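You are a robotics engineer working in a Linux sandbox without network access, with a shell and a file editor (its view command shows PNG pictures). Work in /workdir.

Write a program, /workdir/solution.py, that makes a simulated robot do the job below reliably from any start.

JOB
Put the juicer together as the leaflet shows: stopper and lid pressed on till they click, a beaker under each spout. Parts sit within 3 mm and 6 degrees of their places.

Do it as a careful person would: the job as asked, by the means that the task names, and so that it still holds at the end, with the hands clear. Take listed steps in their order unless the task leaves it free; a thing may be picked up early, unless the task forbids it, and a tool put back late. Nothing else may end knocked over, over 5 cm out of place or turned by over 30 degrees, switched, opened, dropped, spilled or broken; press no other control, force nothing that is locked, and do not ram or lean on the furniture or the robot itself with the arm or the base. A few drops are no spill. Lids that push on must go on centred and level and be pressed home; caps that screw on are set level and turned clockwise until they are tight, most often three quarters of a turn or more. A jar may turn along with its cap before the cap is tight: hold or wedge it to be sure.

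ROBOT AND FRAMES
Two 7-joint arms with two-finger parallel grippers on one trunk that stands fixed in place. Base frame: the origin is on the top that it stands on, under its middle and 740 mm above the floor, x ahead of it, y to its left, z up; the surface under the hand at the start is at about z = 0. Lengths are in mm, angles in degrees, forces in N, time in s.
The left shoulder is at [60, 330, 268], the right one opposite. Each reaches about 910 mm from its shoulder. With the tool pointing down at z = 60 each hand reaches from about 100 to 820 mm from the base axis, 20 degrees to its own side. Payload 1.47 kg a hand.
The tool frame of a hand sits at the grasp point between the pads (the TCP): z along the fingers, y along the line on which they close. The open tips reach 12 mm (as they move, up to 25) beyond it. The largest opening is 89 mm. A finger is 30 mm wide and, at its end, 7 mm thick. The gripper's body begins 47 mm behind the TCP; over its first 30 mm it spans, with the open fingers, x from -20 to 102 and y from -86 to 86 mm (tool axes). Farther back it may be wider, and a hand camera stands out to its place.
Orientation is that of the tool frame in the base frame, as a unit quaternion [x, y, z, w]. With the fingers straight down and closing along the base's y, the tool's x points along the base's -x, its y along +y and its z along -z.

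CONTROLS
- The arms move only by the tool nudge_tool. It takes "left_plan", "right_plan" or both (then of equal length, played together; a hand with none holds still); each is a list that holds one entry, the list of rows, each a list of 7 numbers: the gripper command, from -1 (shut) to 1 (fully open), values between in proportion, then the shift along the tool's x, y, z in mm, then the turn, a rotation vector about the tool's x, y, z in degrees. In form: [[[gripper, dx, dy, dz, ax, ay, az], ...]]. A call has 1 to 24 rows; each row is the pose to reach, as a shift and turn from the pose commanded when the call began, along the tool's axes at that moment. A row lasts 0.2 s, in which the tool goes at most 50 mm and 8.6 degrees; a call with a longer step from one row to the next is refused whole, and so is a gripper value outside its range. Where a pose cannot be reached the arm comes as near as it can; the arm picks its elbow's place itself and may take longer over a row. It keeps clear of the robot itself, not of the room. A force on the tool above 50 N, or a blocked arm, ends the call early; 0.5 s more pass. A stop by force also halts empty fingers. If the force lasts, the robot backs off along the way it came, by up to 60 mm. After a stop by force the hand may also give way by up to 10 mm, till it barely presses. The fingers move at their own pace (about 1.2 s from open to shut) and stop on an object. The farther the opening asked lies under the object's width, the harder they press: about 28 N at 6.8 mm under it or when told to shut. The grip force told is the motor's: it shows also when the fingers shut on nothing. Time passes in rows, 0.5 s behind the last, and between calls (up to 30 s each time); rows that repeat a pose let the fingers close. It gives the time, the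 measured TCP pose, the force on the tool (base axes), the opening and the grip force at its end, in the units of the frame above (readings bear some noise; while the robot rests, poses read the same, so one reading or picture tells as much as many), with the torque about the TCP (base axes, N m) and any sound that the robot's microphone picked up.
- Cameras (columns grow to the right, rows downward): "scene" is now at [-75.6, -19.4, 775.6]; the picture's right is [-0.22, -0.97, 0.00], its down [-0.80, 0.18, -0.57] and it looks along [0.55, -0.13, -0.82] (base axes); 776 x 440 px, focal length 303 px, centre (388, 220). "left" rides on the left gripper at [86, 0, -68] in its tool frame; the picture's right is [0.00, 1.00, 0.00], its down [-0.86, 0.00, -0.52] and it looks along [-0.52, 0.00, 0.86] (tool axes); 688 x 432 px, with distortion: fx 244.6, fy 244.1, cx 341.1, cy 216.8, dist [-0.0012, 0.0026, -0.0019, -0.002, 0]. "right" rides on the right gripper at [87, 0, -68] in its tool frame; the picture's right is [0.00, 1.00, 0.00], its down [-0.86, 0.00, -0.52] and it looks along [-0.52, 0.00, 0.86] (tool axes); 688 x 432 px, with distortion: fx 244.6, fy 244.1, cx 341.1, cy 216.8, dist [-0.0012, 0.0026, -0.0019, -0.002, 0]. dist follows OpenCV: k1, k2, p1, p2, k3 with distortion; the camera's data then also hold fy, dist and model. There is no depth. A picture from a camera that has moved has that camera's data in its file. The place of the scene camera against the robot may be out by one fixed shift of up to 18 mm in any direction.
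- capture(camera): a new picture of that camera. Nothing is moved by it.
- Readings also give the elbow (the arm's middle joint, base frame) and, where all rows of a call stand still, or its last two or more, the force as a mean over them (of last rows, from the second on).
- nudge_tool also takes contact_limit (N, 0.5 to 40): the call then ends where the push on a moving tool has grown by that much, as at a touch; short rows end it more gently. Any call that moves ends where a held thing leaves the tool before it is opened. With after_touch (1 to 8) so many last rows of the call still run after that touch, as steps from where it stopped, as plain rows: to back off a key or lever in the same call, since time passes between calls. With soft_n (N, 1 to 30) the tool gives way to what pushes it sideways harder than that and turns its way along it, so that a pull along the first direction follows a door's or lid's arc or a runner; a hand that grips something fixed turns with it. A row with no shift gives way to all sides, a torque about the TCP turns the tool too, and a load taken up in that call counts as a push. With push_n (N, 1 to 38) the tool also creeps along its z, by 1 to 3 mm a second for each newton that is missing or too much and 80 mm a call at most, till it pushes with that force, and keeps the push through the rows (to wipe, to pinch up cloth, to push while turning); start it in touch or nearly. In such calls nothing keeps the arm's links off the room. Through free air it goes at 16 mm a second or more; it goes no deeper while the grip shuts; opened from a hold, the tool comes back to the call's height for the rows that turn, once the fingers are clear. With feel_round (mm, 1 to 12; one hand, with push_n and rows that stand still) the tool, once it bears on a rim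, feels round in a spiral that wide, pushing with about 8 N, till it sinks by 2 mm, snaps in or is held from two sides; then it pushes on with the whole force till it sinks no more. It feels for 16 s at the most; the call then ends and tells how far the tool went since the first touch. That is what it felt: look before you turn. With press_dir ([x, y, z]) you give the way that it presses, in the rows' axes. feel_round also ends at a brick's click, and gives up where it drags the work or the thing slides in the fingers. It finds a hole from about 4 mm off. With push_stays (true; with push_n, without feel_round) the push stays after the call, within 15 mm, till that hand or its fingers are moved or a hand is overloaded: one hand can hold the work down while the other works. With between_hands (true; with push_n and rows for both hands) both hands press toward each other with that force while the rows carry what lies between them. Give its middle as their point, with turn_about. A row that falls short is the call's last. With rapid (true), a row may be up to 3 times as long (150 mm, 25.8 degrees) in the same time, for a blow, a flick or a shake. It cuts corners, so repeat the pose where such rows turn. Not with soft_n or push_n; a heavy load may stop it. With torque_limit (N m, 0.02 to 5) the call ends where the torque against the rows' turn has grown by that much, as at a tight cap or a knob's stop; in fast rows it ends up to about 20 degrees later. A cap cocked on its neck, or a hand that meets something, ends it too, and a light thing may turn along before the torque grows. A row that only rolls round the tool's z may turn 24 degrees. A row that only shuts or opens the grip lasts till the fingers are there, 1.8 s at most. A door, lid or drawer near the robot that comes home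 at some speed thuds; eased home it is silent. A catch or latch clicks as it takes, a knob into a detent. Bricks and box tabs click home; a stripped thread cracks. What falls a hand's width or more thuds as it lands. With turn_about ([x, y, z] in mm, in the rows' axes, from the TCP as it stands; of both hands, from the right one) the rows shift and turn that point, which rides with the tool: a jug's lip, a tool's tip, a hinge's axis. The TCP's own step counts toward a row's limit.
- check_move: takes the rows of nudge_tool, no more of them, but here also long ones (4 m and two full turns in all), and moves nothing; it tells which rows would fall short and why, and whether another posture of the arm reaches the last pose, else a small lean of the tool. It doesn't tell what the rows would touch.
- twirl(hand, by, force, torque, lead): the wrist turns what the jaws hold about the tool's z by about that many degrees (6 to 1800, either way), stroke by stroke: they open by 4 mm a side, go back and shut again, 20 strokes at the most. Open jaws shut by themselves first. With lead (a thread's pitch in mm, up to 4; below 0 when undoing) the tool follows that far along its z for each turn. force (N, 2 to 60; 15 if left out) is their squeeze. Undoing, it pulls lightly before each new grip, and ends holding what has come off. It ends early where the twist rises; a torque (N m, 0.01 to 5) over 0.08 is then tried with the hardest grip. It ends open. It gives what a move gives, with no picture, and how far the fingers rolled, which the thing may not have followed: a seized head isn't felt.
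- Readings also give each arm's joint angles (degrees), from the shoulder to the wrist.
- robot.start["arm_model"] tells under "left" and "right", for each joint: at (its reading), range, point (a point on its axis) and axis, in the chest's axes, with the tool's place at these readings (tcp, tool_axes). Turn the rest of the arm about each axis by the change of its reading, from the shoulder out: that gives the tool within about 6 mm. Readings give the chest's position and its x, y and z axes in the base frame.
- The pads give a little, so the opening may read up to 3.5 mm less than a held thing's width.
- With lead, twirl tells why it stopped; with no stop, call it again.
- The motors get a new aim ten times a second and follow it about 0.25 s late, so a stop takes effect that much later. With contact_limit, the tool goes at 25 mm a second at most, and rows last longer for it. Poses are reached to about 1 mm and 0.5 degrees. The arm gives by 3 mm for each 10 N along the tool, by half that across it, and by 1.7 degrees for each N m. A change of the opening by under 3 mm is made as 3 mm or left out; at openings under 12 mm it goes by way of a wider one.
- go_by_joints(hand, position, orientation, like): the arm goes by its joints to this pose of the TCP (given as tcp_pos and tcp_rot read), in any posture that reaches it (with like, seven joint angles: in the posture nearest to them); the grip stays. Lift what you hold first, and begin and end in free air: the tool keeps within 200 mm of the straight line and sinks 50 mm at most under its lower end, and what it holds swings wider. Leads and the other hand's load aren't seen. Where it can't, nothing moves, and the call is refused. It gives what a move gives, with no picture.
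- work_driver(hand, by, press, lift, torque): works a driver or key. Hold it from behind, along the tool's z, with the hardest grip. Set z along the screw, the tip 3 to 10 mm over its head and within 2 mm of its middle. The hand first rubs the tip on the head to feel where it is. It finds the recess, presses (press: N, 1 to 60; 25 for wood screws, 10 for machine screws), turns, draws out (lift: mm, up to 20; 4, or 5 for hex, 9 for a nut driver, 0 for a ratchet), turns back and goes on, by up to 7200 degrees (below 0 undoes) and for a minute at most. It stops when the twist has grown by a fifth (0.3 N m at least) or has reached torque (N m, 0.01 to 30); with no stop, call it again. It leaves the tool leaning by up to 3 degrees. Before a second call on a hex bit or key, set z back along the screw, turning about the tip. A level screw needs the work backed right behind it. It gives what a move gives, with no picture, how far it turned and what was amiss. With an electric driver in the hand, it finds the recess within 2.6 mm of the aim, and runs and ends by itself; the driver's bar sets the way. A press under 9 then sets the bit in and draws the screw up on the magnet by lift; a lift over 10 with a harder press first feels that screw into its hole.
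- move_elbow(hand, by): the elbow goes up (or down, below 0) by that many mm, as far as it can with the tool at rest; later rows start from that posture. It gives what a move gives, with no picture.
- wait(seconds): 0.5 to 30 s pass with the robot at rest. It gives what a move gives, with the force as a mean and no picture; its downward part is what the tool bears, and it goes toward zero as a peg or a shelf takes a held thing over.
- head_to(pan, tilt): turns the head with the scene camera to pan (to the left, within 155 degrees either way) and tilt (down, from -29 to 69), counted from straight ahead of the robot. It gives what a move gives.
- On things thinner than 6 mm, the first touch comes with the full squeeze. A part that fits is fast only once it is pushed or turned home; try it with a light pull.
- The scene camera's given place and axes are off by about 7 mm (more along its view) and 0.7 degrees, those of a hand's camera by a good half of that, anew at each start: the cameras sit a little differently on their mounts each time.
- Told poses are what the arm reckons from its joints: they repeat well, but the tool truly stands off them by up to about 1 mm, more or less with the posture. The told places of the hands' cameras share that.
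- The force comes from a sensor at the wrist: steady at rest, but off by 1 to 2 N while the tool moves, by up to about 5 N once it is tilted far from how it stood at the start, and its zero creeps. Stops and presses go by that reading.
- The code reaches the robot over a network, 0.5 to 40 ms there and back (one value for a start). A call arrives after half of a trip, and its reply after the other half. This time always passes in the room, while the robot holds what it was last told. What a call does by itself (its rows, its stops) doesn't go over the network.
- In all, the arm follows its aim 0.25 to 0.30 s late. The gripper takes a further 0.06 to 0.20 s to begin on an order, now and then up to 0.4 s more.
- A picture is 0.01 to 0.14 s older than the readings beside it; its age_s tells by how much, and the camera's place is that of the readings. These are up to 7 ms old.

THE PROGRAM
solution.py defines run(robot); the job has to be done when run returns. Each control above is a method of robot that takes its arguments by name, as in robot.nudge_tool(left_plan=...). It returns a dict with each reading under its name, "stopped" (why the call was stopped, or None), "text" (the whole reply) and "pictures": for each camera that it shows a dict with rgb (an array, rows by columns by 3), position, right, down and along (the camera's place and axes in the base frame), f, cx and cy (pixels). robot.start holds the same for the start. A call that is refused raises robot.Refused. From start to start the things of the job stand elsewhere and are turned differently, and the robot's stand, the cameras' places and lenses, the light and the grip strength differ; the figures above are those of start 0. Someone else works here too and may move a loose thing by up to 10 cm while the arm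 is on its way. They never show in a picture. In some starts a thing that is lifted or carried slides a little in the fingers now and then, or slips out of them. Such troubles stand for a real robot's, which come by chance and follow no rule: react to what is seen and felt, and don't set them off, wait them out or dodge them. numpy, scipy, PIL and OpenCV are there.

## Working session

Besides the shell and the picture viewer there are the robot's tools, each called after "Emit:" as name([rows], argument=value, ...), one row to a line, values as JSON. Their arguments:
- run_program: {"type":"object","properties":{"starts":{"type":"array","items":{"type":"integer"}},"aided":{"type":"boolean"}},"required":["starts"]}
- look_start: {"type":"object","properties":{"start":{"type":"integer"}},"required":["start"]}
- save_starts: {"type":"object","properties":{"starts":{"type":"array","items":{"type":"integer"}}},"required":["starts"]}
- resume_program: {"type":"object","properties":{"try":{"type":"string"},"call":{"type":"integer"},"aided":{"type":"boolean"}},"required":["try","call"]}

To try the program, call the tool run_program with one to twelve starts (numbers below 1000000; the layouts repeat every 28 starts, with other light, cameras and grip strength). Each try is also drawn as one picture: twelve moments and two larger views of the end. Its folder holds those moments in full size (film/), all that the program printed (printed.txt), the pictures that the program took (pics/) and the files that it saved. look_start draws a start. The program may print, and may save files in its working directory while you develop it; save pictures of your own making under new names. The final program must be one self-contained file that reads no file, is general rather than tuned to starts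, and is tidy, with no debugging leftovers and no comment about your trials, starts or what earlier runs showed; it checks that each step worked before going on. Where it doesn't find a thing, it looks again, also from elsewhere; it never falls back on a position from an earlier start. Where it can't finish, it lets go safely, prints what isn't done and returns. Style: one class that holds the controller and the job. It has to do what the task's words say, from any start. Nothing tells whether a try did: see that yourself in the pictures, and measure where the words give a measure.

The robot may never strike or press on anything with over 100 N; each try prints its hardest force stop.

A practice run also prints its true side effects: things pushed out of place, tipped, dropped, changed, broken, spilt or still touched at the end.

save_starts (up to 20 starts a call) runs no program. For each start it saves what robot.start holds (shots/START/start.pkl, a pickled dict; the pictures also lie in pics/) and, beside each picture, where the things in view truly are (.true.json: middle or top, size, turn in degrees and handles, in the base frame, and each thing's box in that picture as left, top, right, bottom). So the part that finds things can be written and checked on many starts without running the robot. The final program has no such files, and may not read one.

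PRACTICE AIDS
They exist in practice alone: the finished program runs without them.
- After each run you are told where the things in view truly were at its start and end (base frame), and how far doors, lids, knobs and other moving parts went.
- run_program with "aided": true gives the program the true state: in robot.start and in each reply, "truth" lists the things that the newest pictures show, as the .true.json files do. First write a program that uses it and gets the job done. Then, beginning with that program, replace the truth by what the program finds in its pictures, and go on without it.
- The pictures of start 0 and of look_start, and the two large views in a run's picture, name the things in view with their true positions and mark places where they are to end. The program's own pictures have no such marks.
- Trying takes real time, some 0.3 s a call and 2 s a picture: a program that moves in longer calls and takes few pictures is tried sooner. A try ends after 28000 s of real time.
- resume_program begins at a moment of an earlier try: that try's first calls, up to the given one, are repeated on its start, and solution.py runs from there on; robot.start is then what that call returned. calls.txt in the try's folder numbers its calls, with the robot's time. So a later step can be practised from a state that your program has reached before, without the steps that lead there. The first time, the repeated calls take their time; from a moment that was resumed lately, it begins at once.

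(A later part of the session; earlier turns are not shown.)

```bash
cd /workdir; cat src/c_vis.py
```

```text
# ---------------------------------------------------------------- pictures

def project(picture, camera, points):
    """Pixels of points; far outside the picture for what lies behind the camera."""
    local = (points - camera[:3, 3]) @ camera[:3, :3]
    depth = np.maximum(local[..., 2], 1e-3)
    x, y = np.clip(local[..., 0] / depth, -2, 2), np.clip(local[..., 1] / depth, -2, 2)
    k1, k2, p1, p2 = picture.dist[:4]
    r = x * x + y * y
    gain = 1 + k1 * r + k2 * r * r
    return np.stack([x * gain + 2 * p1 * x * y + p2 * (r + 2 * x * x),
                     y * gain + 2 * p2 * x * y + p1 * (r + 2 * y * y)], -1) * picture.focal + picture.centre


def sample(image, pixels, how=cv2.INTER_LINEAR):
    """Values of an image at a 1-D or 2-D array of pixels; zero outside."""
    grid = np.asarray(pixels, np.float32)
    if grid.size == 0:
        return np.zeros(grid.shape[:-1] + image.shape[2:], np.float32)
    values = cv2.remap(image, grid if grid.ndim == 3 else grid[None], None, how)
    return values if grid.ndim == 3 else values[0]


def edge_field(image, floor):
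    """Per pixel cos and sin of twice the edge normal's angle, near length one wherever an edge is."""
    gx, gy = (cv2.Sobel(image, cv2.CV_32F, *d, scale=1 / 8) for d in ((1, 0), (0, 1)))
    xx, yy, xy = (gx * gx).sum(2), (gy * gy).sum(2), (gx * gy).sum(2)
    return np.dstack([xx - yy, 2 * xy]) / (xx + yy + floor ** 2)[..., None]


def table_colour(pictures):
    """The table's colour as a camera gives it: that of most of the ground ahead of the robot."""
    ground = np.mgrid[120:460:10, -700:400:10, 0:1].reshape(3, -1).T
    pixels = []
    for picture in pictures:
        where = project(picture, camera_of(picture), ground)
        pixels.append(sample(picture.image, where[sample(picture.free, where) > 0.9]))
    pixels = np.vstack(pixels) + 8
    tint = np.log(pixels[:, ::2] / pixels[:, 1:2])
    alike = norm(tint - np.median(tint, 0)) < 0.04
    return np.percentile(pixels[alike], 65, axis=0) - 8


def colour_maps(image, table):
    """How much each pixel looks like each of the COLOURS, judged against the table's own colour."""
    r, g, b = np.moveaxis(np.log((image + 8) / (table + 8)), 2, 0).astype(np.float32)
    measures = g, r - g, b - g
    return {name: np.min([np.clip(0.5 + np.minimum(value - low, high - value) / soft, 0, 1)
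                          for value, (low, high), soft in zip(measures, limits, (0.2, 0.04, 0.04))], 0)
            for name, limits in COLOURS.items()}


def develop(shot, hand, tool, gap, mount):
    """A picture with all that is needed to measure in it."""
    told = pose(shot['position'])
    told[:3, :3] = Rotation.from_matrix(np.array([shot['right'], shot['down'], shot['along']]).T).as_matrix()
    image = cv2.GaussianBlur(np.asarray(shot['rgb'], np.float32), (0, 0), 0.7)
    picture = Record(hand=hand, tool=tool, told=told, mount=mount, jitter=body(pose(), JITTER), image=image,
                     field=edge_field(image, 2.5), focal=np.array([shot['f'], shot.get('fy', shot['f'])]),
                     centre=np.array([shot['cx'], shot['cy']]), dist=shot.get('dist', [0] * 4))
    picture.fingers = np.add(finger_boxes(gap), [-1.5, 1.5] * 3)
    picture.frame = np.zeros(image.shape[:2], np.float32)
    picture.frame[3:-18, 3:-3] = 1
    picture.free = picture.frame.copy()
    for box in picture.fingers:
        pixels = project(picture, camera_of(picture), carry(tool, corners(box)))
        cv2.fillConvexPoly(picture.free, cv2.convexHull(pixels.astype(np.int32)), 0)
    return picture


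def camera_of(picture):
    return picture.told @ picture.mount.pose @ picture.jitter.pose


# ---------------------------------------------------------------- outlines

def body(frame, spread, kind=None):
    """Something whose pose is measured."""
    thing = Record(kind=kind, pose=frame, riders=[], failed=[], clicked=False)
    believe(thing, frame, spread)
    return thing


def put(thing, frame):
    """Moves a thing in thought, with all that rides on it."""
    for rider in thing.riders:
        rider.pose = frame @ inverse(thing.pose) @ rider.pose
    thing.pose = frame.copy()


def believe(thing, frame, spread, about=np.eye(4)):
    """Sets where a thing is thought to be, and how far off that may be in a frame of its own."""
    axes, origin = about[:3, :3].T, about[:3, 3]
    change = np.block([[axes, axes @ np.radians(np.cross(np.eye(3), origin)).T], [0 * axes, axes]])
    put(thing, frame)
    thing.prior = thing.pose
    thing.certainty = change.T @ np.diag(np.array(spread, float) ** -2) @ change
    if thing.kind in GRIPS and thing.kind not in PERIOD:
        thing.certainty[5, 5] += 100


def stand(thing, frame, spread):
    """The same, with the doubt given in the base's axes about the thing's middle."""
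    believe(thing, frame, spread, level_axes(frame, middle(thing.kind, frame)))


def outline(kind, eye):
    """Points, tangents and lengths along all edges of a part that an eye might see, in the part's frame."""
    shape = SHAPES[kind]
    pieces = []
    for x, y, radius, z in shape.rings:
        points = circle(radius, z, x, y, int(np.clip(radius * 1.2, 20, 72)))
        pieces.append((points, (np.roll(points, 1, 0) - np.roll(points, -1, 0)) / 2))
    lines = list(shape.lines)
    for x, y, r0, z0, r1, z1 in shape.walls:
        if abs(z1 - z0) > 9:
            facing = (r0 + (r1 - r0) * (eye[2] - z0) / (z1 - z0)) / np.hypot(eye[0] - x, eye[1] - y)
            for side in (-1, 1) if abs(facing) < 1 else ():
                angle = np.arctan2(eye[1] - y, eye[0] - x) + side * np.arccos(facing)
                lines.append([(x + r * np.cos(angle), y + r * np.sin(angle), z) for r, z in ((r0, z0), (r1, z1))])
    for start, end in np.array(lines, float).reshape(-1, 2, 3):
        count = int(np.clip(norm(end - start) / 4, 2, 12))
        step = (end - start) / count
        pieces.append((start + np.outer(np.arange(count) + 0.5, step), np.tile(step, (count, 1))))
    return tuple(np.vstack(column) for column in zip(*pieces))


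def behind_boxes(boxes, points, eye):
    """Whether any of some boxes stands between points and an eye."""
    boxes, ray = np.reshape(boxes, (-1, 1, 6)), eye - points + 1e-9
    near, far = np.sort([(boxes[..., i::2] - points) / ray for i in (0, 1)], 0)
    return (far.min(2) > np.maximum(near.max(2), 0)).any(0)


def hidden(kind, points, eye):
    """Whether a part stands between points and an eye, all in the part's frame."""
    shape = SHAPES[kind]
    ray = (eye - points) / norm(eye - points)[:, None]
    start = points + 1.5 * ray
    x, y, r0, z0, r1, z1 = np.reshape(shape.walls, (-1, 6)).T[:, :, None]
    slope = (r1 - r0) / np.where(z1 == z0, 1e-3, z1 - z0)
    px, py = start[:, 0] - x, start[:, 1] - y
    radius, growth = r0 + slope * (start[:, 2] - z0), slope * ray[:, 2]
    a = ray[:, 0] ** 2 + ray[:, 1] ** 2 - growth ** 2
    b = px * ray[:, 0] + py * ray[:, 1] - radius * growth
    blocked = behind_boxes(shape.boxes, start, eye)
    with np.errstate(all='ignore'):
        root = np.sqrt(b * b - a * (px * px + py * py - radius ** 2))
        for reach in ((root - b) / a, (-root - b) / a):
            share = (start[:, 2] + reach * ray[:, 2] - z0) / np.where(z1 == z0, 1e-3, z1 - z0)
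            blocked |= ((reach > 0) & (share >= 0) & (share <= 1)).any(0)
    return blocked


def in_sight(picture, thing, points, others):
    """Which points of a thing show in a picture."""
    if thing.kind == 'fingers':
        return np.ones(len(points), bool)
    camera = camera_of(picture)
    world = carry(thing.pose, points)
    eye, back = camera[:3, 3], inverse(picture.tool)
    seen = sample(picture.frame, project(picture, camera, world)) > 0.9
    seen &= ~behind_boxes(picture.fingers, carry(back, world), carry(back, eye[None])[0])
    way = (thing.pose[:3, 3] - eye) / norm(thing.pose[:3, 3] - eye)
    for other in [thing] + [other for other in others if other is not thing]:
        if seen.any() and norm(np.cross(other.pose[:3, 3] - eye, way)) < 300:
            back = inverse(other.pose)
            seen[seen] = ~hidden(other.kind, carry(back, world[seen]), carry(back, eye[None])[0])
    return seen


def edges_in_sight(picture, thing, others):
    """The edge pieces of a thing and its riders that show in a picture, in the thing's frame."""
    pieces = []
    for member in [thing] + thing.riders:
        points, steps = outline(member.kind, (inverse(member.pose) @ camera_of(picture))[:3, 3])
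        seen, place = in_sight(picture, member, points, others), inverse(thing.pose) @ member.pose
        pieces.append((carry(place, points[seen]), steps[seen] @ place[:3, :3].T))
    return tuple(np.vstack(column) for column in zip(*pieces))


def trace(picture, frame, points, steps):
    """Pixels, normals and pixel lengths of edge pieces for one pose or several."""
    camera = camera_of(picture)
    pixels = project(picture, camera, carry(frame, points))
    along = project(picture, camera, carry(frame, points + 0.1 * steps)) - pixels
    length = norm(along) + 1e-9
    return pixels, along[..., ::-1] * [-1, 1] / length[..., None], 10 * length


def aligned(picture, pixels, normals):
    """From -1 to 1: whether the picture has an edge across these normals."""
    field = sample(picture.field, pixels)
    return field[..., 0] * (2 * normals[..., 0] ** 2 - 1) + field[..., 1] * 2 * normals.prod(-1)


def agreement(picture, thing, others, frames):
    """How well a thing's edges and colours would fit a picture at each of several poses near its own.

    The fit runs up to one. With it comes the length of edge, in pixels, that it is judged by.
    """
    points, steps = edges_in_sight(picture, thing, others)
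    if len(points) < 8:
        return np.zeros(len(frames)), 0
    pixels, normals, length = trace(picture, frames, points, steps)
    length = np.minimum(length.mean(0), 6)
    edges = aligned(picture, pixels, normals) @ length / length.sum()
    colours = [np.ones((len(frames), 1))]
    if thing.kind in SOLIDS and not thing.riders and carry(thing.pose, part_points(thing.kind))[:, 2].min() < 4:
        for name, spots in SHAPES[thing.kind].spots:
            spots = carry(frames, spots[in_sight(picture, thing, spots, others)])
            colours.append(sample(picture.colours[name], project(picture, camera_of(picture), spots)))
    return edges * (0.4 + 0.6 * np.hstack(colours).mean(1)), length.sum()


def fits(pictures, thing, others, frames):
    """The same for several pictures; those that show much of the thing count most."""
    total, weights = np.zeros(len(frames)), 1e-6
    for picture in pictures:
        fit, weight = agreement(picture, thing, others, frames)
        total, weights = total + fit * weight ** 2, weights + weight ** 2
    return total / weights, np.sqrt(weights)


def fit_of(pictures, thing, others):
    return fits(pictures, thing, others, thing.pose[None])[0][0]


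def best_shift(pictures, thing, others, roam):
    """The thing's pose, shifted level by up to some mm to where it fits pictures best; the fit; its weight."""
    frames = upright(*np.mgrid[-roam:roam:11j, -roam:roam:11j].reshape(2, -1)) @ thing.pose
    fit, weight = fits(pictures, thing, others, frames)
    return frames[fit.argmax()], fit.max(), weight


def match(picture, thing, others, reach):
    """Pairs the thing's edges with the picture's, within some pixels."""
    points, steps = edges_in_sight(picture, thing, others)
    pixels, normals, length = trace(picture, thing.pose, points, steps)
    offsets = np.arange(-reach - 1, reach + 1.1, 0.25)
    values = sample(picture.image, pixels[:, None] + normals[:, None] * offsets[:, None], cv2.INTER_CUBIC)
    slope, offsets = norm(values[:, 4:] - values[:, :-4]), offsets[3:-3]
    before, here, after = slope[:, :-2], slope[:, 1:-1], slope[:, 2:]
    merit = (here >= before) * (here > after) * (here > 3) * here / (here + 12) * np.exp(-(offsets / reach) ** 2)
    best = np.arange(len(points)), merit.argmax(1)
    bend = np.minimum(before[best] - 2 * here[best] + after[best], -1e-6)
    offset = offsets[best[1]] + np.clip(0.125 * (before[best] - after[best]) / bend, -0.25, 0.25)
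    found = pixels + normals * offset[:, None]
    weight = (merit[best] > 0) * np.maximum(aligned(picture, found, normals), 0) ** 2 * np.minimum(length / 6, 1)
    keep = weight > 0.02
    return points[keep], found[keep], normals[keep], weight[keep]


def levers(frame, points, pulls):
    """How residuals change with a small shift and turn of their points about a frame."""
    return np.hstack([pulls @ frame[:3, :3], np.radians(np.cross(points - frame[:3, 3], pulls) @ frame[:3, :3])])


def adjust(pairs, reach, cameras):
    """Moves things, and if asked the cameras too, till matched edges meet. Gives what is then sure of each."""
    moving = [thing for _, thing, _ in pairs]
    if cameras:
        moving += [picture.mount for picture, _, _ in pairs] + [picture.jitter for picture, _, _ in pairs]
    moving = list({id(thing): thing for thing in moving}.values())
    slot = {id(thing): np.arange(6) + 6 * i for i, thing in enumerate(moving)}
    for _ in range(3):
        normal = linalg.block_diag(*[thing.certainty for thing in moving])
        push = -normal @ np.concatenate([twist(inverse(thing.prior) @ thing.pose) for thing in moving])
        for picture, thing, (points, found, normals, weight) in pairs:
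            camera, world = camera_of(picture), carry(thing.pose, points)
            error = ((project(picture, camera, world) - found) * normals).sum(1)
            local = (world - camera[:3, 3]) @ camera[:3, :3]
            pulls = normals * picture.focal / local[:, 2:]
            pulls = np.c_[pulls, -(pulls * local[:, :2]).sum(1) / local[:, 2]] @ camera[:3, :3].T
            rows, index = levers(thing.pose, world, pulls), slot[id(thing)]
            if cameras:
                rows = np.hstack([rows, np.tile(-levers(camera, world, pulls), 2)])
                index = np.r_[index, slot[id(picture.mount)], slot[id(picture.jitter)]]
            weighted = rows.T * weight / (1 + (3 * error / reach) ** 2)
            normal[np.ix_(index, index)] += weighted @ rows
            push[index] -= weighted @ error
        doubt = inverse(normal)
        for thing, step in zip(moving, (doubt @ push).reshape(-1, 2, 3)):
            put(thing, thing.pose @ pose(*step))
    return {key: inverse(doubt[np.ix_(index, index)]) for key, index in slot.items()}


def refine(sightings, others=(), reaches=(3, 2, 1.5), cameras=False):
    """Fits things to pictures, given as (picture, thing). What is learnt about the cameras is kept."""
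    for reach in reaches:
        pairs = [(picture, thing, match(picture, thing, others, reach)) for picture, thing in sightings]
        certainty = adjust(pairs, reach, cameras)
    for picture, _ in sightings if cameras else ():
        picture.mount.prior, picture.mount.certainty = picture.mount.pose, certainty[id(picture.mount)]


def hunt(pictures, thing, others, frame, spread, about, count=1200):
    """Finds a thing that may be well off a pose, by trying many poses ever closer round the best. Gives the fit."""
    random, moves = np.random.default_rng(0), np.zeros((1, 6))
    put(thing, frame)
    for scale in (1.3, 0.45, 0.18, 0.07):
        moves = np.vstack([moves, moves[np.arange(count) % len(moves)] + random.normal(0, scale, (count, 6)) * spread])
        frames = frame @ about @ pose(moves[:, :3], moves[:, 3:]) @ inverse(about)
        order = np.argsort(-fits(pictures, thing, others, frames)[0] + 0.004 * ((moves / spread) ** 2).sum(1))
        moves = moves[order[:25]]
        put(thing, frames[order[0]])
    believe(thing, thing.pose, np.multiply(spread, 0.5), about)
    refine([(picture, thing) for picture in pictures], others, (2, 1.5))
    return fit_of(pictures, thing, others)


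def set_true(pictures):
    """Finds how a camera sits on its hand from the open fingers in its pictures."""
    still = Record(**vars(pictures[0]))
    still.image = np.median([picture.image for picture in pictures], 0).astype(np.float32)
    still.field, still.jitter = edge_field(still.image, 6), body(pose(), [0.001] * 6)
    fingers = body(still.tool, FINGERS, 'fingers')
    shifts = pose(np.mgrid[-12:12:25j, -12:12:25j, -16:16:17j].reshape(3, -1).T)
    fit, _ = agreement(still, fingers, [], still.told @ inverse(shifts) @ inverse(still.told) @ still.tool)
    still.mount.pose = shifts[fit.argmax()]
    refine([(still, fingers)], reaches=(4, 3, 2), cameras=True)


# ---------------------------------------------------------------- finding parts

def mark_map(picture, kind, xs, ys):
    """On a level grid: how much a picture shows the mark of a part, and what that counts for."""
    height, radius, colour, spot = MARKS[kind]
    step, camera = xs[1] - xs[0], camera_of(picture)
    grid = np.stack(np.broadcast_arrays(xs[:, None], ys, float(height)), -1)
    pixels = project(picture, camera, grid)
    free = sample(picture.free, pixels)
    field = edge_field(sample(picture.image, pixels), 2.5) * free[..., None]
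    span = int(radius / step) + 4
    across, along = np.mgrid[-span:span + 1, -span:span + 1] * step
    angle = 2 * np.arctan2(across, along)

    def round_about(values, ring, factor=1):
        kernel = np.exp(-((np.hypot(across, along) - ring) / step) ** 2)
        return cv2.filter2D(values, -1, kernel * factor / kernel.sum(), borderType=cv2.BORDER_CONSTANT)

    seen = round_about(free, radius)
    edges = round_about(field[..., 0], radius, np.cos(angle)) + round_about(field[..., 1], radius, np.sin(angle))
    tint = round_about(sample(picture.colours[colour], pixels) * free, spot) / np.maximum(round_about(free, spot), 0.5)
    nearness = np.minimum(400 / norm(grid - camera[:3, 3]), 1.3)
    return np.maximum(edges, 0) / np.maximum(seen, 0.5) * tint, np.maximum(2 * seen - 1, 0) * nearness ** 4


def spot(pictures, kind, area, count):
    """The likeliest places of a part in an area (x from, to, y from, to)."""
    xs, ys = np.arange(area[0], area[1], 2.0), np.arange(area[2], area[3], 2.0)
    total, weight = np.zeros((2, len(xs), len(ys)))
    for picture in pictures:
        near = abs(ys - picture.told[1, 3]) < 560
        if near.sum() > 20:
            score, counts = mark_map(picture, kind, xs, ys[near])
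            total[:, near] += counts * cv2.GaussianBlur(cv2.dilate(score, np.ones((3, 3))), (0, 0), 1)
            weight[:, near] += counts
    score = total / (weight + 0.25)
    peaks = np.argwhere((score == ndimage.maximum_filter(score, 15)) & (score > max(0.03, 0.25 * score.max())))
    return [(xs[i], ys[j]) for i, j in sorted(peaks, key=lambda peak: -score[tuple(peak)])[:count]]


def size_up(pictures, kind, x, y, others):
    """A part stood at a place and turned to fit the best pictures of it, with its fit and those sightings."""
    thing = body(upright(x, y), STANDING, kind)
    near = [picture for picture in pictures if norm(picture.told[:3, 3] - [x, y, 0]) < 720]
    tried = [(picture, *best_shift([picture], thing, others, 7)) for picture in near]
    tried = [(picture, body(frame, STANDING, kind), weight) for picture, frame, _, weight in tried if weight > 25]
    tried.sort(key=lambda entry: -entry[2])
    yaw, thing.fit, thing.views = 0, 0, []
    if kind in PERIOD and tried:
        yaws = np.arange(0, PERIOD[kind], 2.5).reshape(-1, 6)
        fits = np.zeros(yaws.shape)
        for picture, view, weight in tried[:4]:
            for row, some in zip(fits, yaws):
                view.pose = view.prior @ upright(yaw=some.mean())
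                row += weight * agreement(picture, view, others, view.prior @ upright(yaw=some))[0]
        yaw = yaws.flat[fits.argmax()]
    total = 1e-6
    for picture, view, _ in tried:
        view.pose = view.prior @ upright(yaw=yaw)
        view.pose, fit, weight = best_shift([picture], view, others, 3)
        thing.views.append((picture, view, fit))
        thing.fit, total = thing.fit + fit * weight ** 2, total + weight ** 2
    thing.fit /= total
    believe(thing, upright(x, y, 0, yaw), STANDING)
    return thing


def settle(things, others, cameras):
    """Fits newly spotted things to all the pictures in which they showed well, and judges each anew."""
    good = [(picture, thing, view) for thing in things for picture, view, fit in thing.views if fit >= 0.6 * thing.fit]
    if good:
        pairs = [(picture, thing, match(picture, view, [other for other in others if other is not thing], 2))
                 for picture, thing, view in good]
        adjust(pairs, 15, cameras)
        adjust(pairs, 4, cameras)
        refine([(picture, thing) for picture, thing, _ in good], others, (2, 1.5), cameras)
    for thing in things:
        thing.fit = fit_of([picture for picture, _, _ in thing.views], thing, others)


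def strays(pictures, heights, things):
    """Places where the map has bare table but pictures show something lying, the largest first."""
    ground = np.moveaxis(np.mgrid[GROUND], 0, -1)
    views, covered = 0, 0
    for picture in pictures:
        camera = camera_of(picture)
        pixels = project(picture, camera, np.dstack([ground, np.full(heights.shape, 10)]))
        seen = (sample(picture.free, pixels) > 0.9) & (norm(ground - camera[:2, 3]) < 1.4 * camera[2, 3])
        views, covered = views + seen, covered + seen * (sample(picture.colours['table'], pixels) < 0.5)
    new = (views >= 2) & (covered > 0.7 * views) & ndimage.binary_erosion(heights == 0) & ~footprints(things, 8)
    labels, count = ndimage.label(ndimage.binary_dilation(new, iterations=2))
    blobs = sorted((ground[new & (labels == number + 1)] for number in range(count)), key=len, reverse=True)
    return [blob.mean(0) for blob in blobs if len(blob) > 1]


def size_up_lying(pictures, kind, place, others):
    """A part laid at a place in the way that fits the nearest pictures best."""
    pictures = sorted(pictures, key=lambda picture: norm(picture.told[:2, 3] - place))[:4]
    tried = []
    for rest in lying_poses(kind):
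        for yaw in range(0, 360 if tilt_of(rest) < 170 else 1, 8):
            thing = body(upright(*place, 0, yaw) @ rest, STANDING, kind)
            thing.pose, thing.fit, _ = best_shift(pictures, thing, others, 14)
            tried.append(thing)
    tried = sorted(tried, key=lambda thing: -thing.fit)[:4]
    for thing in tried:
        about = level_axes(thing.pose, middle(kind, thing.pose))
        thing.fit = hunt(pictures, thing, others, thing.pose, np.multiply(STANDING, 0.4), about, 150)
    return max(tried, key=lambda thing: thing.fit)


def footprints(things, margin):
    """The cells of the map that things stand on, or nearly."""
    ground = np.moveaxis(np.mgrid[GROUND], 0, -1)
    points = np.stack([np.dstack([ground, np.full(ground.shape[:2], z)]) for z in (5, 25, 55)])
    return np.any([ndimage.binary_fill_holes(distance(points, thing.kind, thing.pose).min(0) < margin)
                   for thing in things], 0)


def carve(heights, picture):
    """Lowers a map of how high things may stand to where a camera saw the bare table past them."""
    grid, camera = np.moveaxis(np.mgrid[GROUND], 0, -1), camera_of(picture)
    bare = cv2.erode(cv2.medianBlur(picture.colours['table'], 3) * picture.free, np.ones((3, 3)))
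    for z in range(0, CLUTTER_TOP, 10):
        near = norm(grid - camera[:2, 3]) < 1.6 * (camera[2, 3] - z)
        pixels = project(picture, camera, np.dstack([grid, np.full(heights.shape, z)]))
        heights[near & (heights > z) & (sample(bare, pixels) > 0.5)] = z


def clutter_room(heights):
    """The distance from the clutter on a map, on a grid of 10 mm; below zero inside."""
    tops = ndimage.grey_dilation(ndimage.median_filter(heights, 3), 3)
    free = np.arange(0, 400, 10) > np.where(tops > 0, np.minimum(tops + 20, CLUTTER_TOP), -1)[..., None]
    inside = np.maximum(ndimage.distance_transform_edt(~free) - 1, 0)
    return (10 * (ndimage.distance_transform_edt(free) - inside)).astype(np.float32)
```

```bash
cd /workdir; sed -n 1,340p src/d_job.py
```

```text
# ---------------------------------------------------------------- the job

def tightness(room, least, ample):
    """A cost for little room."""
    return 10 * np.maximum(1 - room / ample, 0) ** 2 + UNFIT * (room < least)


def raised(frames, height):
    return upright(z=height) @ frames


class JuicerJob:
    """Drives the robot and keeps what is known about the parts. A step that fails raises RuntimeError."""

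    def __init__(self, robot):
        self.robot = robot
        self.reading = robot.start
        self.arms = {hand: read_arm(robot.start, hand) for hand in HANDS}
        self.aim = {hand: self.tool(hand) for hand in HANDS}
        self.opening = dict.fromkeys(HANDS, 89)
        self.mounts = {hand: body(pose(), MOUNT) for hand in HANDS}
        self.table = {}                         # the table's colour in each camera
        self.parked = set()
        self.sounds = []
        self.fixtures = [body(upright(), KNOWN, 'post')]
        self.fixtures += [body(upright(*arm.points[0, :2]), KNOWN, 'column') for arm in self.arms.values()]
        self.heights = np.full(np.mgrid[GROUND].shape[1:], float(CLUTTER_TOP))
        self.room = None                        # distance from the clutter
        self.wall = np.inf
        self.base = None
        self.loose = []                         # parts on the table
        self.placed = []
        self.held = None

    # ------------------------------------------------------------ readings and plain moves

    def call(self, control, **arguments):
        self.reading = getattr(self.robot, control)(**arguments)
        if self.reading.get('heard'):
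            self.sounds.append(str(self.reading['heard']))
        D.call(self, control, arguments)  #D
        return self.reading

    def tool(self, hand):
        return pose(self.reading[hand + '_tcp_pos'],
                    Rotation.from_quat(self.reading[hand + '_tcp_rot']).as_rotvec(degrees=True))

    def joints(self, hand):
        return np.array(self.reading[hand + '_joint angles'], float)

    def gap(self, hand):
        return self.reading[hand + '_finger_gap']

    def lift_force(self, hand):
        return self.reading[hand + '_contact_force'][2]

    def nudge(self, hand, moves, **limits):
        rows = [[self.opening[hand] / 44.5 - 1, *map(float, move)] for move in moves]
        return self.call('nudge_tool', **{hand + '_plan': [rows]}, **limits)

    def grip(self, hand, opening):
        if opening != self.opening[hand]:
            self.opening[hand] = opening
            self.nudge(hand, np.zeros((1, 6)))

    def glide(self, hand, target, step=25, touch=None):
        """Goes straight to a pose, in rows of some mm. Gives False if a touch or anything else stopped it."""
        self.parked.discard(hand)
        while True:
            move = twist(inverse(self.aim[hand]) @ target)
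            count = int(np.ceil(max(norm(move[:3]) / step, norm(move[3:]) / 5, 1)))
            moves = np.outer(np.arange(1, min(count, 24) + 1) / count, move)
            if self.nudge(hand, moves, **({'contact_limit': touch} if touch else {}))['stopped']:
                self.aim[hand] = self.tool(hand)
                return False
            self.aim[hand] = self.aim[hand] @ pose(moves[-1, :3], moves[-1, 3:])
            D.landed(self, hand)  #D
            if count <= 24:
                return True

    def swing(self, hand, target, joints):
        """Goes to a pose by the joints."""
        self.parked.discard(hand)
        try:
            self.call('go_by_joints', hand=hand, position=target[:3, 3].tolist(), like=joints.tolist(),
                      orientation=Rotation.from_matrix(target[:3, :3]).as_quat().tolist())
        except self.robot.Refused as refusal:
            raise RuntimeError(f'the {hand} arm cannot go there: {refusal}')
        self.aim[hand] = target
        D.landed(self, hand, joints)  #D
        if self.reading['stopped'] or norm(self.tool(hand)[:3, 3] - target[:3, 3]) > 4:
            self.aim[hand] = self.tool(hand)
            raise RuntimeError(f'the {hand} arm was stopped on its way: {self.reading["stopped"]}')

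    # ------------------------------------------------------------ room and routes

    def things(self, without=None):
        held = self.held.part if self.held else None
        return [thing for thing in [self.base] + self.placed + self.loose
                if thing is not None and thing is not without and thing is not held]

    def clutter_distance(self, points):
        if self.room is None:
            return points[..., 2] - CLUTTER_TOP + 50
        cells = (points - [GROUND[0].start, GROUND[1].start, 0]) / 10
        room = ndimage.map_coordinates(self.room, np.moveaxis(cells, -1, 0), order=1, mode='nearest')
        return np.minimum(room, self.wall - points[..., 0])

    def crowding(self, hand, points, radii, things, least, ample):
        """For each of several clouds of points or spheres: a cost for how near it comes to things and clutter."""
        flat = points.reshape(-1, 3)
        low, high = flat.min(0) - 170, flat.max(0) + 170
        near = [thing for thing in things + self.fixtures
                if (low[:2] < thing.pose[:2, 3]).all() and (thing.pose[:2, 3] < high[:2]).all()]
        cost = tightness((self.clutter_distance(points) - radii).min(1), 1, 20 + ample)
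        for thing in near:
            room = (distances(flat, [thing]).reshape(points.shape[:2]) - radii).min(1)
            cost += tightness(room, *((8, 30) if thing.kind in ('post', 'column') else (least, ample)))
        for other, arm in self.arms.items():
            spheres = link_spheres(arm, self.parking(other)[1][None])[0]
            for centre, radius in zip(spheres if other != hand else spheres[:2].mean(0)[None],
                                      LINK_RADII if other != hand else [85]):
                if (low < centre).all() and (centre < high).all():
                    cost += tightness((norm(points - centre) - radii - radius).min(1), 8, 30)
        return cost

    def arm_cost(self, hand, joints, things):
        spheres = link_spheres(self.arms[hand], joints)
        return self.crowding(hand, spheres[:, 5:], LINK_RADII[5:], things, 8, 30)

    def rate(self, hand, paths, shell, things, load=None, beside=()):
        """The cost of each of several short paths of the tool, with points that ride on it."""
        arm, count = self.arms[hand], len(paths)
        joints, miss = solve(arm, paths[:, [0, -1]].reshape(-1, 4, 4))
        cost = strain(arm, joints, miss).reshape(count, 2).sum(1)
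        joints = joints.reshape(count, 2, 7)
        cost += UNFIT * (abs(joints[:, 0] - joints[:, 1]).max(1) > 70)
        fit = cost < UNFIT
        if fit.any():
            cost[fit] += self.arm_cost(hand, joints[fit].reshape(-1, 7), things).reshape(-1, 2).max(1)
            fit = cost < UNFIT
        if fit.any():
            cost[fit] += self.crowding(hand, carry(paths[fit], shell).reshape(fit.sum(), -1, 3), 0, things, 1, 12)
            if load is not None:
                points = carry(paths[fit], load[fit][:, None]).reshape(fit.sum(), -1, 3)
                cost[fit] += self.crowding(hand, points, 0, list(beside), 2, 10)
        return cost

    def parking(self, hand):
        """The pose and the joint angles in which an arm waits."""
        arm = self.arms[hand]
        if not hasattr(arm, 'parking'):
            target = tool_pose((225, HANDS[hand] * 616, 420), HANDS[hand] * 150)
            arm.parking = target, solve(arm, target[None])[0][0]
        return arm.parking

    def park(self, hand):
        if hand not in self.parked:
            self.route(hand, self.parking(hand)[0])
            self.parked.add(hand)

    def travel(self, hand, target):
        """Takes a hand to a pose, with the other arm out of the way."""
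        for other in HANDS:
            if other != hand:
                self.park(other)
        self.route(hand, target)

    def route(self, hand, target):
        """Goes by the joints, rising first and sinking last as far as the room asks for."""
        arm, things, lifts = self.arms[hand], self.things(), np.array([0, 50, 110, 180, 260])
        ends = np.concatenate([raised(self.tool(hand), lifts), raised(target, lifts)])
        for end, lift in zip(ends, np.tile(lifts, 2)):
            wrist = end[:3, 3] - WRIST * end[:3, 2] - arm.points[0]
            out = norm(wrist[:2])
            if lift:
                end[:2, 3] += wrist[:2] * (np.clip(out, 260, np.sqrt(max(680 ** 2 - wrist[2] ** 2, 9e4))) / out - 1)
        joints, miss = solve(arm, ends)
        joints[0], miss[0] = self.joints(hand), 0
        usable = np.flatnonzero((miss < 1) & (abs(joints) < abs(arm.limits).max(1) - 1).all(1) & (ends[:, 2, 3] < 520))
        first, last = [i for i in usable if i < 5], [i for i in usable if i >= 5]
        if 5 not in last:
            raise RuntimeError(f'the {hand} arm does not reach there')
        shell = hand_points(self.gap(hand), spacing=25)
        if self.held and self.held.hand == hand:
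            shell = np.vstack([shell, carry(self.held.place, part_points(self.held.part.kind))])

        def leg(start, end, count, ample):
            between = np.linspace(joints[start], joints[end], count)[1:-1]
            points = carry(forward(arm, between)[0], shell)
            return (self.crowding(hand, points, 0, things, 3, ample) + self.arm_cost(hand, between, things)).max()

        ups = {i: leg(0, i, 6, 15) if i else 0 for i in first}
        downs = {j: leg(j, 5, 6, 15) if j > 5 else 0 for j in last}
        cost, i, j = min((ups[i] + leg(i, j, 18, 60) + downs[j] + 0.3 * (i + j - 5), i, j) for i in first for j in last)
        D.log('route', hand, round(cost, 1), i, j - 5)  #D
        stops = list(dict.fromkeys([0, i, j, 5]))
        for start, end in zip(stops, stops[1:]):
            pieces = int(abs(joints[end, 0] - joints[start, 0]) // 65) + 1
            for between in np.linspace(joints[start], joints[end], pieces + 1)[1:-1]:
                self.swing(hand, forward(arm, between[None])[0][0], between)
            self.swing(hand, ends[end], joints[end])

    # ------------------------------------------------------------ looking

    def look(self, hand):
        shot = self.robot.capture(camera=hand)['pictures'][hand]
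        picture = develop(shot, hand, self.tool(hand), self.gap(hand), self.mounts[hand])
        if hand in self.table:
            picture.colours = colour_maps(picture.image, self.table[hand])
        D.look(self, picture)  #D
        return picture

    def tour(self):
        """Pictures of the whole table from both hands."""
        pictures = []
        for hand, side in HANDS.items():
            self.grip(hand, 89)
            own = []
            for x, y, heading in SURVEY:
                self.travel(hand, tool_pose((x, side * y, 400), side * heading))
                own.append(self.look(hand))
            if hand not in self.table:
                set_true(own)
                self.table[hand] = table_colour(own)
                for picture in own:
                    picture.colours = colour_maps(picture.image, self.table[hand])
            pictures += own
        return pictures

    def survey(self):
        """Finds all parts that are still wanted, trues the cameras on them and maps what else stands about."""
        pictures = self.tour()
        wanted = [step[0] for step in STEPS[len(self.placed):]] + ['base'] * (not self.placed)
        fixed = [self.base] + self.placed if self.placed else []
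        candidates = [size_up(pictures, kind, x, y, fixed) for kind in dict.fromkeys(wanted)
                      for x, y in spot(pictures, kind, (-60, 740, -1150, 800), 2 + 2 * wanted.count(kind))]
        clear = self.choose(candidates, wanted, 0.55)
        settle(clear, clear + fixed, True)
        for thing in candidates:
            if not any(thing is other for other in clear):
                settle([thing], fixed, False)
        found = self.choose(candidates, wanted, 0.38)
        self.loose = [thing for thing in found if thing.kind != 'base']
        self.base = next((thing for thing in found if thing.kind == 'base'), self.base if self.placed else None)
        for picture in pictures:
            carve(self.heights, picture)
        self.wall = np.mgrid[GROUND[0]][(self.heights == 0).sum(1) >= 10].max() + 5
        self.room = clutter_room(self.heights, self.things() + self.fixtures)
        D.surveyed(self, candidates)  #D

    @staticmethod
    def choose(candidates, wanted, least):
        """The best fitting candidates that are wanted and do not stand in one another."""
        chosen = []
        for thing in sorted(candidates, key=lambda thing: -thing.fit):
            if (thing.fit > least and [other.kind for other in chosen].count(thing.kind) < wanted.count(thing.kind)
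                    and all(norm(thing.pose[:2, 3] - other.pose[:2, 3])
                            > 0.8 * (MARKS[thing.kind][1] + MARKS[other.kind][1]) for other in chosen)):
                chosen.append(thing)
        return chosen

    def track(self, picture, thing, others, spread=STANDING, roam=6):
        """Fits a thing anew near where it was. Gives whether it is there."""
        before = thing.pose
        believe(thing, before, spread)
        put(thing, best_shift(picture, thing, others, roam)[0])
        refine([(picture, thing)], others)
        fit, weight = agreement(picture, thing, others, thing.pose[None])
        D.tracked(self, picture, thing, before, fit[0], weight, others)  #D
        if fit[0] < SHOWS or weight < 30:
            put(thing, before)
            return False
        return True

    def recognise(self, pictures, thing):
        """Looks for a part on the table within a hand's breadth of where it was. Gives whether it is found."""
        x, y = thing.pose[:2, 3]
        others = self.things(without=thing)
        candidates = [size_up(pictures, thing.kind, *place, others)
                      for place in spot(pictures, thing.kind, (x - 200, x + 200, y - 200, y + 200), 4)]
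        candidates = [candidate for candidate in candidates
                      if all(norm(candidate.pose[:2, 3] - other.pose[:2, 3]) > 30 for other in others)]
        for candidate in candidates:
            settle([candidate], others, False)
        D.log('recognise', thing.kind, [(round(c.fit, 2), c.pose[:2, 3].round()) for c in candidates])  #D
        found = self.choose(candidates, [thing.kind], SHOWS)
        if found:
            believe(thing, found[0].pose, STANDING)
        return bool(found)

    def views_of(self, hand, centre, count):
        """Pictures of a place from well above it and from headings far apart."""
        views = tool_pose((0, 0, 0), HEADINGS)
        views[:, :3, 3] = np.r_[centre[:2], 0] + views[:, :3, 0] * 50 + [0, 0, max(centre[2] + 170, 290)]
        cost = self.rate(hand, views[:, None], hand_points(self.gap(hand)), self.things())
        pictures = []
        while len(pictures) < count and cost.min() < UNFIT:
            best = cost.argmin()
            cost += 30 * np.maximum(1 - abs(wrap(HEADINGS - HEADINGS[best])) / 150, 0)
            self.travel(hand, views[best])
            pictures.append(self.look(hand))
        return pictures

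    def find_again(self, hand, picture, thing):
        """Finds a part that is not where it was: in the picture at hand, from above, or on the whole table."""
        if not (picture and self.recognise([picture], thing)):
            self.grip(hand, 89)
            if not self.recognise(self.views_of(hand, thing.pose[:3, 3], 3), thing):
                self.survey()

    def see_held(self, picture):
        """Measures how the held part sits in the fingers, which may have changed."""
        held, others = self.held, self.things()
        part, expected = held.part, picture.tool @ held.place
        believe(part, expected, GRIPPED, held.pinch)
        refine([(picture, part)], others, (3, 2, 1.5))
        steady, steady_fit = part.pose, fit_of([picture], part, others)
        believe(part, expected, SLID, held.pinch)
        random = np.random.default_rng(0)
        mean, scatter = np.zeros(6), 2 * inverse(part.certainty)
        for _ in range(4):
            moves = random.multivariate_normal(mean, scatter, 1200)
            fit, _ = agreement(picture, part, others, expected @ pose(moves[:, :3], moves[:, 3:]))
            best = moves[np.argsort(-fit)[:40]]
            mean, scatter = best.mean(0), np.cov(best.T) + 0.01 * inverse(part.certainty)
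            put(part, expected @ pose(best[0, :3], best[0, 3:]))
        refine([(picture, part)], others, (2, 1.5))
        slid_fit = fit_of([picture], part, others)
        D.held(self, picture, expected, steady, steady_fit, slid_fit)  #D
        if slid_fit < steady_fit + 0.04:
            put(part, steady)
        held.place = inverse(picture.tool) @ part.pose

    # ------------------------------------------------------------ choosing a grasp

    def ways_in(self, goal):
        """The ways by which a part can come to a goal, each as shifts from there back to where it hovers."""
        if goal.rise:
```

```bash
cd /workdir; sed -n 340,665p src/d_job.py
```

```text
        if goal.rise:
            return np.array([[(0, 0, share * goal.rise) for share in (0, 0.15, 0.35, 0.65, 1)]])
        outward = self.seat(goal)[:3, 3] - self.base.pose[:3, 3]
        ways = []
        for turn, length in ((0, 40), (-45, 55), (45, 55), (-90, 60), (90, 60)):
            shift = upright(yaw=turn)[:3, :3] @ outward * length / norm(outward)
            ways.append([(0, 0, 0), 0.5 * shift + (0, 0, 8), shift + (0, 0, 8), shift + (0, 0, 70), shift + (0, 0, 165)])
        return np.array(ways)

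    @staticmethod
    def seat(goal):
        return goal.support.pose @ pose(goal.offset)

    def rate_ways(self, hand, part, frames, places, ways, opening):
        """Costs, by way, of setting a part at some poses, or taking it there, when it sits so in the tool."""
        grip = GRIPS[part.kind]
        shell = hand_points(opening, tip_reach(grip.width))
        beside = [thing for thing in self.things(without=part)
                  if frames[0, 2, 3] < 1 or not any(thing is other for other in [self.base] + self.placed)]
        load = carry(places, part_points(part.kind))
        tools = frames @ inverse(places)
        own = carry(inverse(places), shell)
        own = distances(own.reshape(-1, 3), [body(pose(), KNOWN, part.kind)]).reshape(own.shape[:2]).min(1)
        return np.array([self.rate(hand, pose(way) @ tools[:, None], shell, self.things(without=part), load, beside)
                         for way in ways]) + tightness(own, 1, 5)

    def grasp_costs(self, part, frame, ways, opening):
        """The cost of each of a part's grasps at a pose, by hand, lean, radius and heading."""
        tools = grasps(part.kind)[0]
        places = inverse(tools.reshape(-1, 4, 4))
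        frames = np.tile(frame, (len(places), 1, 1))
        return np.array([self.rate_ways(hand, part, frames, places, ways, opening).min(0).reshape(tools.shape[:3])
                         for hand in HANDS])

    @staticmethod
    def best_grasp(kind, taking, setting):
        """The least cost of taking and setting down with one grasp, and which hand and grasp that is."""
        period = PERIOD.get(kind, 15)
        setting = np.min([np.roll(setting, turn // 15, -1) for turn in range(0, 360, period)], 0)
        cost = taking + setting + (np.array(GRIPS[kind].leans)[:, None, None] / 20) ** 2
        hand, *index = np.unravel_index(cost.argmin(), cost.shape)
        return cost.min(), list(HANDS)[hand], tuple(index)

    def free_spots(self, part, near):
        """Goals on the bare table, the roomiest and nearest to a place first."""
        grid = np.mgrid[160:560:20, -700:500:20, 20:21].reshape(3, -1).T.astype(float)
        room = np.minimum(distances(grid, self.things(without=part) + self.fixtures).min(0), self.clutter_distance(grid))
        room -= norm(part_points(part.kind)[:, :2]).max()
        merit = np.where(room > 12, np.minimum(room, 70) - 0.2 * norm(grid[:, :2] - near), -np.inf)
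        spots = []
        while len(spots) < 5 and np.isfinite(merit.max()):
            spots.append(grid[merit.argmax(), :2])
            merit[norm(grid[:, :2] - spots[-1]) < 70] = -np.inf
        return [Record(support=body(upright(*place, 0, yaw), KNOWN), offset=(0, 0, 0), rise=PICK_RISE, final=False)
                for place in spots for yaw in range(0, PERIOD.get(part.kind, 90), 90)]

    def plan(self, part, goal):
        """The hand and grasp that bring a part to its goal, or to a stop half way from where that can be done."""
        grip, lift = GRIPS[part.kind], self.ways_in(Record(rise=PICK_RISE))
        taking = self.grasp_costs(part, part.pose, lift, grip.come) + part.refused
        setting = self.grasp_costs(part, self.seat(goal), self.ways_in(goal), grip.leave)
        best = *self.best_grasp(part.kind, taking, setting), goal
        D.log('plan', part.kind, best[:3], taking.reshape(2, -1).min(1), setting.reshape(2, -1).min(1))  #D
        enough = taking.min() + setting.min() + 30
        for stop in self.free_spots(part, (340, 0)) if enough < best[0] and enough < 2 * UNFIT else ():
            there = self.grasp_costs(part, self.seat(stop), lift, grip.come)
            cost, *choice = self.best_grasp(part.kind, taking, there)
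            cost = max(cost, self.best_grasp(part.kind, there, setting)[0]) + 15
            D.log('  stop', self.seat(stop)[:2, 3], cost)  #D
            if cost < best[0]:
                best = cost, *choice, stop
            if best[0] < enough:
                break
        if best[0] >= UNFIT:
            raise RuntimeError(f'no hand can bring the {part.kind} to its place')
        return best[1:]

    # ------------------------------------------------------------ taking and setting down

    def holds(self):
        """Whether the fingers still stand as wide as the part is."""
        return abs(self.gap(self.held.hand) - GRIPS[self.held.part.kind].width) < 3.5

    def take(self, part, hand, index):
        """Takes a part with a grasp. Gives False if it stands too far from where the grasp was chosen."""
        grip, planned = GRIPS[part.kind], part.pose
        grasp, pinch = (table[index] for table in grasps(part.kind))
        self.grip(hand, grip.come)
        self.travel(hand, raised(planned @ grasp, PICK_RISE))
        hover = self.aim[hand]
        for height in (grip.depth + 14, 0):
            picture = self.look(hand)
            if not self.track(picture, part, self.things(), STANDING if part.pose[2, 3] < 1 else SEATED):
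                self.glide(hand, hover)
                self.find_again(hand, picture, part)
                return False
            if part.kind not in PERIOD:
                put(part, part.pose @ upright(yaw=yaw_of(planned) - yaw_of(part.pose)))
            moved = twist(inverse(planned) @ part.pose)
            if norm(moved[:3]) > 8 or norm(moved[3:]) > 8:
                self.glide(hand, hover)
                return False
            target = part.pose @ grasp
            level = raised(target, self.aim[hand][2, 3] - target[2, 3])
            if not (self.glide(hand, level) and self.glide(hand, raised(target, height), 5, touch=6)):
                self.glide(hand, raised(self.aim[hand], hover[2, 3] - self.aim[hand][2, 3]))
                part.refused[(list(HANDS).index(hand), *index)] += 20
                raise RuntimeError(f'the fingers met something on their way to the {part.kind}')
        self.grip(hand, 0)
        self.held = Record(part=part, hand=hand, place=inverse(grasp), pinch=pinch)
        if not (self.holds() and self.glide(hand, raised(target, 16), 8)
                and self.glide(hand, raised(target, PICK_RISE)) and self.holds()):
            raise RuntimeError(f'the {part.kind} did not stay in the fingers')
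        return True

    def level_tool(self, goal, turn):
        """The tool's pose with the held part at its goal, turned so about its axis."""
        frame = self.seat(goal) @ upright(yaw=turn)
        return frame @ inverse(self.held.place)

    def carry_over(self, goal):
        """Brings the held part over its goal. Gives its turn there and the way in."""
        hand, part = self.held.hand, self.held.part
        self.see_held(self.look(hand))
        turns, ways = np.arange(0, 360, PERIOD.get(part.kind, 15)), self.ways_in(goal)
        cost = self.rate_ways(hand, part, self.seat(goal) @ upright(yaw=turns),
                              np.tile(self.held.place, (len(turns), 1, 1)), ways, GRIPS[part.kind].leave)
        way, turn = np.unravel_index(cost.argmin(), cost.shape)
        D.log('carry', part.kind, round(cost.min(), 1), 'way', way, 'turn', turns[turn])  #D
        if cost.min() >= 2 * UNFIT:
            raise RuntimeError(f'the {part.kind} cannot be set down as it sits in the fingers')
        self.travel(hand, pose(ways[way, -1]) @ self.level_tool(goal, turns[turn]))
        return turns[turn], ways[way]

    def see_juicer(self, picture, others, support=None):
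        """Measures the juicer as a whole, and then the part that the next one sits on."""
        if not self.track(picture, self.base, others, KNOWN, 3):
            return False
        if support is not None and support is not self.base:
            self.track(picture, support, others, np.multiply(KNOWN, 0.6), 1)
        return True

    def line_up(self, goal, turn, shift):
        """Looks at the held part and its goal, and moves till the one hovers right over the other."""
        hand = self.held.hand
        for _ in range(4):
            if not self.holds():
                raise RuntimeError(f'the {self.held.part.kind} slipped out of the fingers')
            picture = self.look(hand)
            self.see_held(picture)
            if goal.final and not self.see_juicer(picture, self.things() + [self.held.part], goal.support):
                D.log('juicer not seen')  #D
            target = pose(shift) @ self.level_tool(goal, turn)
            change = twist(inverse(self.aim[hand]) @ target)
            self.glide(hand, target)
            if norm(change[:3]) < 5 and norm(change[3:]) < 3:
                return

    def press(self, hand, most):
        """Pushes down in small steps till something clicks or the force has grown by so much."""
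        self.sounds.clear()
        rest, lowest = self.lift_force(hand), self.tool(hand)[2, 3] - 14
        for _ in range(16):
            moved = self.glide(hand, raised(self.aim[hand], -1.6))
            D.log('  press', self.tool(hand)[2, 3], self.lift_force(hand) - rest, self.sounds)  #D
            if self.clicked() or not moved or self.lift_force(hand) - rest > most or self.tool(hand)[2, 3] < lowest:
                break
        return self.clicked()

    def clicked(self):
        return any('snap' in sound or 'click' in sound for sound in self.sounds)

    def set_down(self, goal):
        """Brings the held part to its goal, feels it go home, and lets go."""
        hand, part = self.held.hand, self.held.part
        turn, way = self.carry_over(goal)
        proud = SNAP_TRAVEL.get(part.kind, 0) if goal.final else 0
        for aside in TRIES:
            self.line_up(goal, turn, way[-1] if goal.rise else way[-2])
            home = pose((*aside, 0)) @ self.level_tool(goal, turn)
            self.sounds.clear()
            free = self.glide(hand, pose(way[-1] if goal.rise else way[-2]) @ home)
            for shift in [] if goal.rise else way[2:0:-1]:
                free = free and self.glide(hand, pose(shift) @ home, 5, touch=5)
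            if free and self.glide(hand, raised(home, proud + 6), 5, touch=6):
                self.glide(hand, raised(home, -6), 1.5, touch=4)
            short = self.tool(hand)[2, 3] - home[2, 3]
            D.log('set', part.kind, 'aside', aside, 'short', round(short, 1), self.reading[hand + '_contact_force'], self.sounds)  #D
            if not self.holds():
                raise RuntimeError(f'the {part.kind} slipped out of the fingers')
            if short < proud + 2.5:
                break
            for shift in way[-1:] if goal.rise else way[2:4]:
                self.glide(hand, pose(shift) @ home)
        else:
            raise RuntimeError(f'the {part.kind} does not go into its place')
        part.clicked = self.clicked() or (part.kind == 'stopper' and goal.final and self.press(hand, 30))
        believe(part, self.seat(goal) @ upright(yaw=turn), SEATED)
        self.let_go(home, way)

    def let_go(self, home, way):
        """Opens the fingers and leaves by the way that the part came."""
        hand, part = self.held.hand, self.held.part
        self.aim[hand] = raised(self.aim[hand], 0)
        self.grip(hand, GRIPS[part.kind].leave)
        self.held = None
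        self.glide(hand, pose(way[2]) @ home, 10)
        self.glide(hand, pose(way[-1] + [0, 0, max(0, 70 - way[-1, 2])]) @ home)

    def press_on(self, part):
        """Presses a part home with the finger tips, in its middle. Gives whether it clicked."""
        if part.kind == 'lid':
            opening, top, headings = 54, 52.6, np.array([-100, -90, -80, 80, 90, 100])
        else:
            opening, top, headings = 0, 25.5, HEADINGS
        tools = part.pose @ tool_pose((0, 0, top + tip_reach(opening)), headings)
        rise = np.linspace(3, 85, 4)
        paths = raised(tools[:, None], rise)
        costs = np.array([self.rate(hand, paths, hand_points(opening), self.things()) + 3 * (hand in self.parked)
                          for hand in HANDS])
        which, best = np.unravel_index(costs.argmin(), costs.shape)
        hand = list(HANDS)[which]
        if costs.min() >= 2 * UNFIT:
            raise RuntimeError(f'no hand reaches the {part.kind} to press it')
        self.grip(hand, opening)
        self.travel(hand, paths[best, -1])
        self.sounds.clear()
        if self.glide(hand, raised(tools[best], 10), 5, touch=5):
            self.glide(hand, raised(tools[best], -4), 1.5, touch=4)
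        D.log('press_on', self.tool(hand)[2, 3] - tools[best, 2, 3], self.sounds)  #D
        clicked = self.clicked() or self.press(hand, 36)
        self.glide(hand, paths[best, -1])
        return clicked, hand

    def sits_right(self, hand, part, goal):
        """Looks whether a part that was let go is where it belongs."""
        picture = self.look(hand)
        self.see_juicer(picture, self.things())
        seen = self.track(picture, part, self.things(), SEATED if goal.rise else STANDING, 4)
        error = twist(inverse(self.seat(goal)) @ part.pose)
        tilt, turn = tilt_of(part.pose), wrap(yaw_of(part.pose) - yaw_of(self.seat(goal)), PERIOD.get(part.kind, 1))
        D.log('sits', part.kind, seen, error[:3], 'tilt', round(tilt, 1), 'turn', round(turn, 1))  #D
        return seen and norm(error[:2]) < 2.6 and abs(error[2]) < 2.8 and tilt < 4 and abs(turn) < 5

    def recover(self):
        """After a failed step: sets down what is still held, and clears the hands."""
        if self.held and self.holds():
            part = self.held.part
            for stop in self.free_spots(part, self.tool(self.held.hand)[:2, 3]):
                try:
                    return self.set_down(stop)
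                except RuntimeError:
                    if not self.holds():
                        break
        if self.held and not self.holds():
            hand, part = self.held.hand, self.held.part
            fell = self.tool(hand) @ self.held.place
            self.grip(hand, GRIPS[part.kind].leave)
            self.held = None
            believe(part, upright(*fell[:2, 3], 0, yaw_of(fell)), STANDING)
            self.glide(hand, raised(self.aim[hand], 60))
            self.find_again(hand, None, part)

    # ------------------------------------------------------------ the steps

    def next_part(self, kind, goal):
        """The loose part of a kind that stands nearest to a goal."""
        for _ in range(2):
            parts = [part for part in self.loose if part.kind == kind]
            if parts:
                part = min(parts, key=lambda part: norm(part.pose[:2, 3] - self.seat(goal)[:2, 3]))
                if not hasattr(part, 'refused'):
                    part.refused = np.zeros((2,) + grasps(kind)[0].shape[:3])
                return part
            self.survey()
        raise RuntimeError(f'the {kind} is not to be seen')

    def attempt(self, kind, support, offset, rise):
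        """One go at a step. Gives whether the part is then in its place."""
        support = next(thing for thing in [self.base] + self.placed if thing.kind == support)
        goal = Record(support=support, offset=offset, rise=rise, final=True)
        part = self.next_part(kind, goal)
        hand, index, goal = self.plan(part, goal)
        if not self.take(part, hand, index):
            return False
        self.set_down(goal)
        if not goal.final:
            return False
        if kind in SNAP_TRAVEL and not part.clicked:
            self.sits_right(hand, part, goal)
            part.clicked, hand = self.press_on(part)
        if not self.sits_right(hand, part, goal) or (kind in SNAP_TRAVEL and not part.clicked):
            return False
        seat = self.seat(goal)
        put(part, upright(*part.pose[:2, 3], seat[2, 3], yaw_of(part.pose)))
        self.loose = [other for other in self.loose if other is not part]
        self.placed.append(part)
        if rise:
            self.base.riders.append(part)
        return True

    def do_step(self, step):
        for _ in range(8):
            try:
                if self.attempt(*step):
                    return True
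            except RuntimeError as trouble:
                print(f'{step[0]}: {trouble}')
                D.trouble(self, trouble)  #D
                self.recover()
        return False

    def run(self):
        self.survey()
        D.stage(self, 'survey')  #D
        for number, step in enumerate(STEPS):
            if not self.do_step(step):
                print('Not done:', ', '.join(step[0] for step in STEPS[number:]))
                break
            D.stage(self, step[0])  #D
        for hand in HANDS:
            self.park(hand)


def run(robot):
    JuicerJob(robot).run()
```

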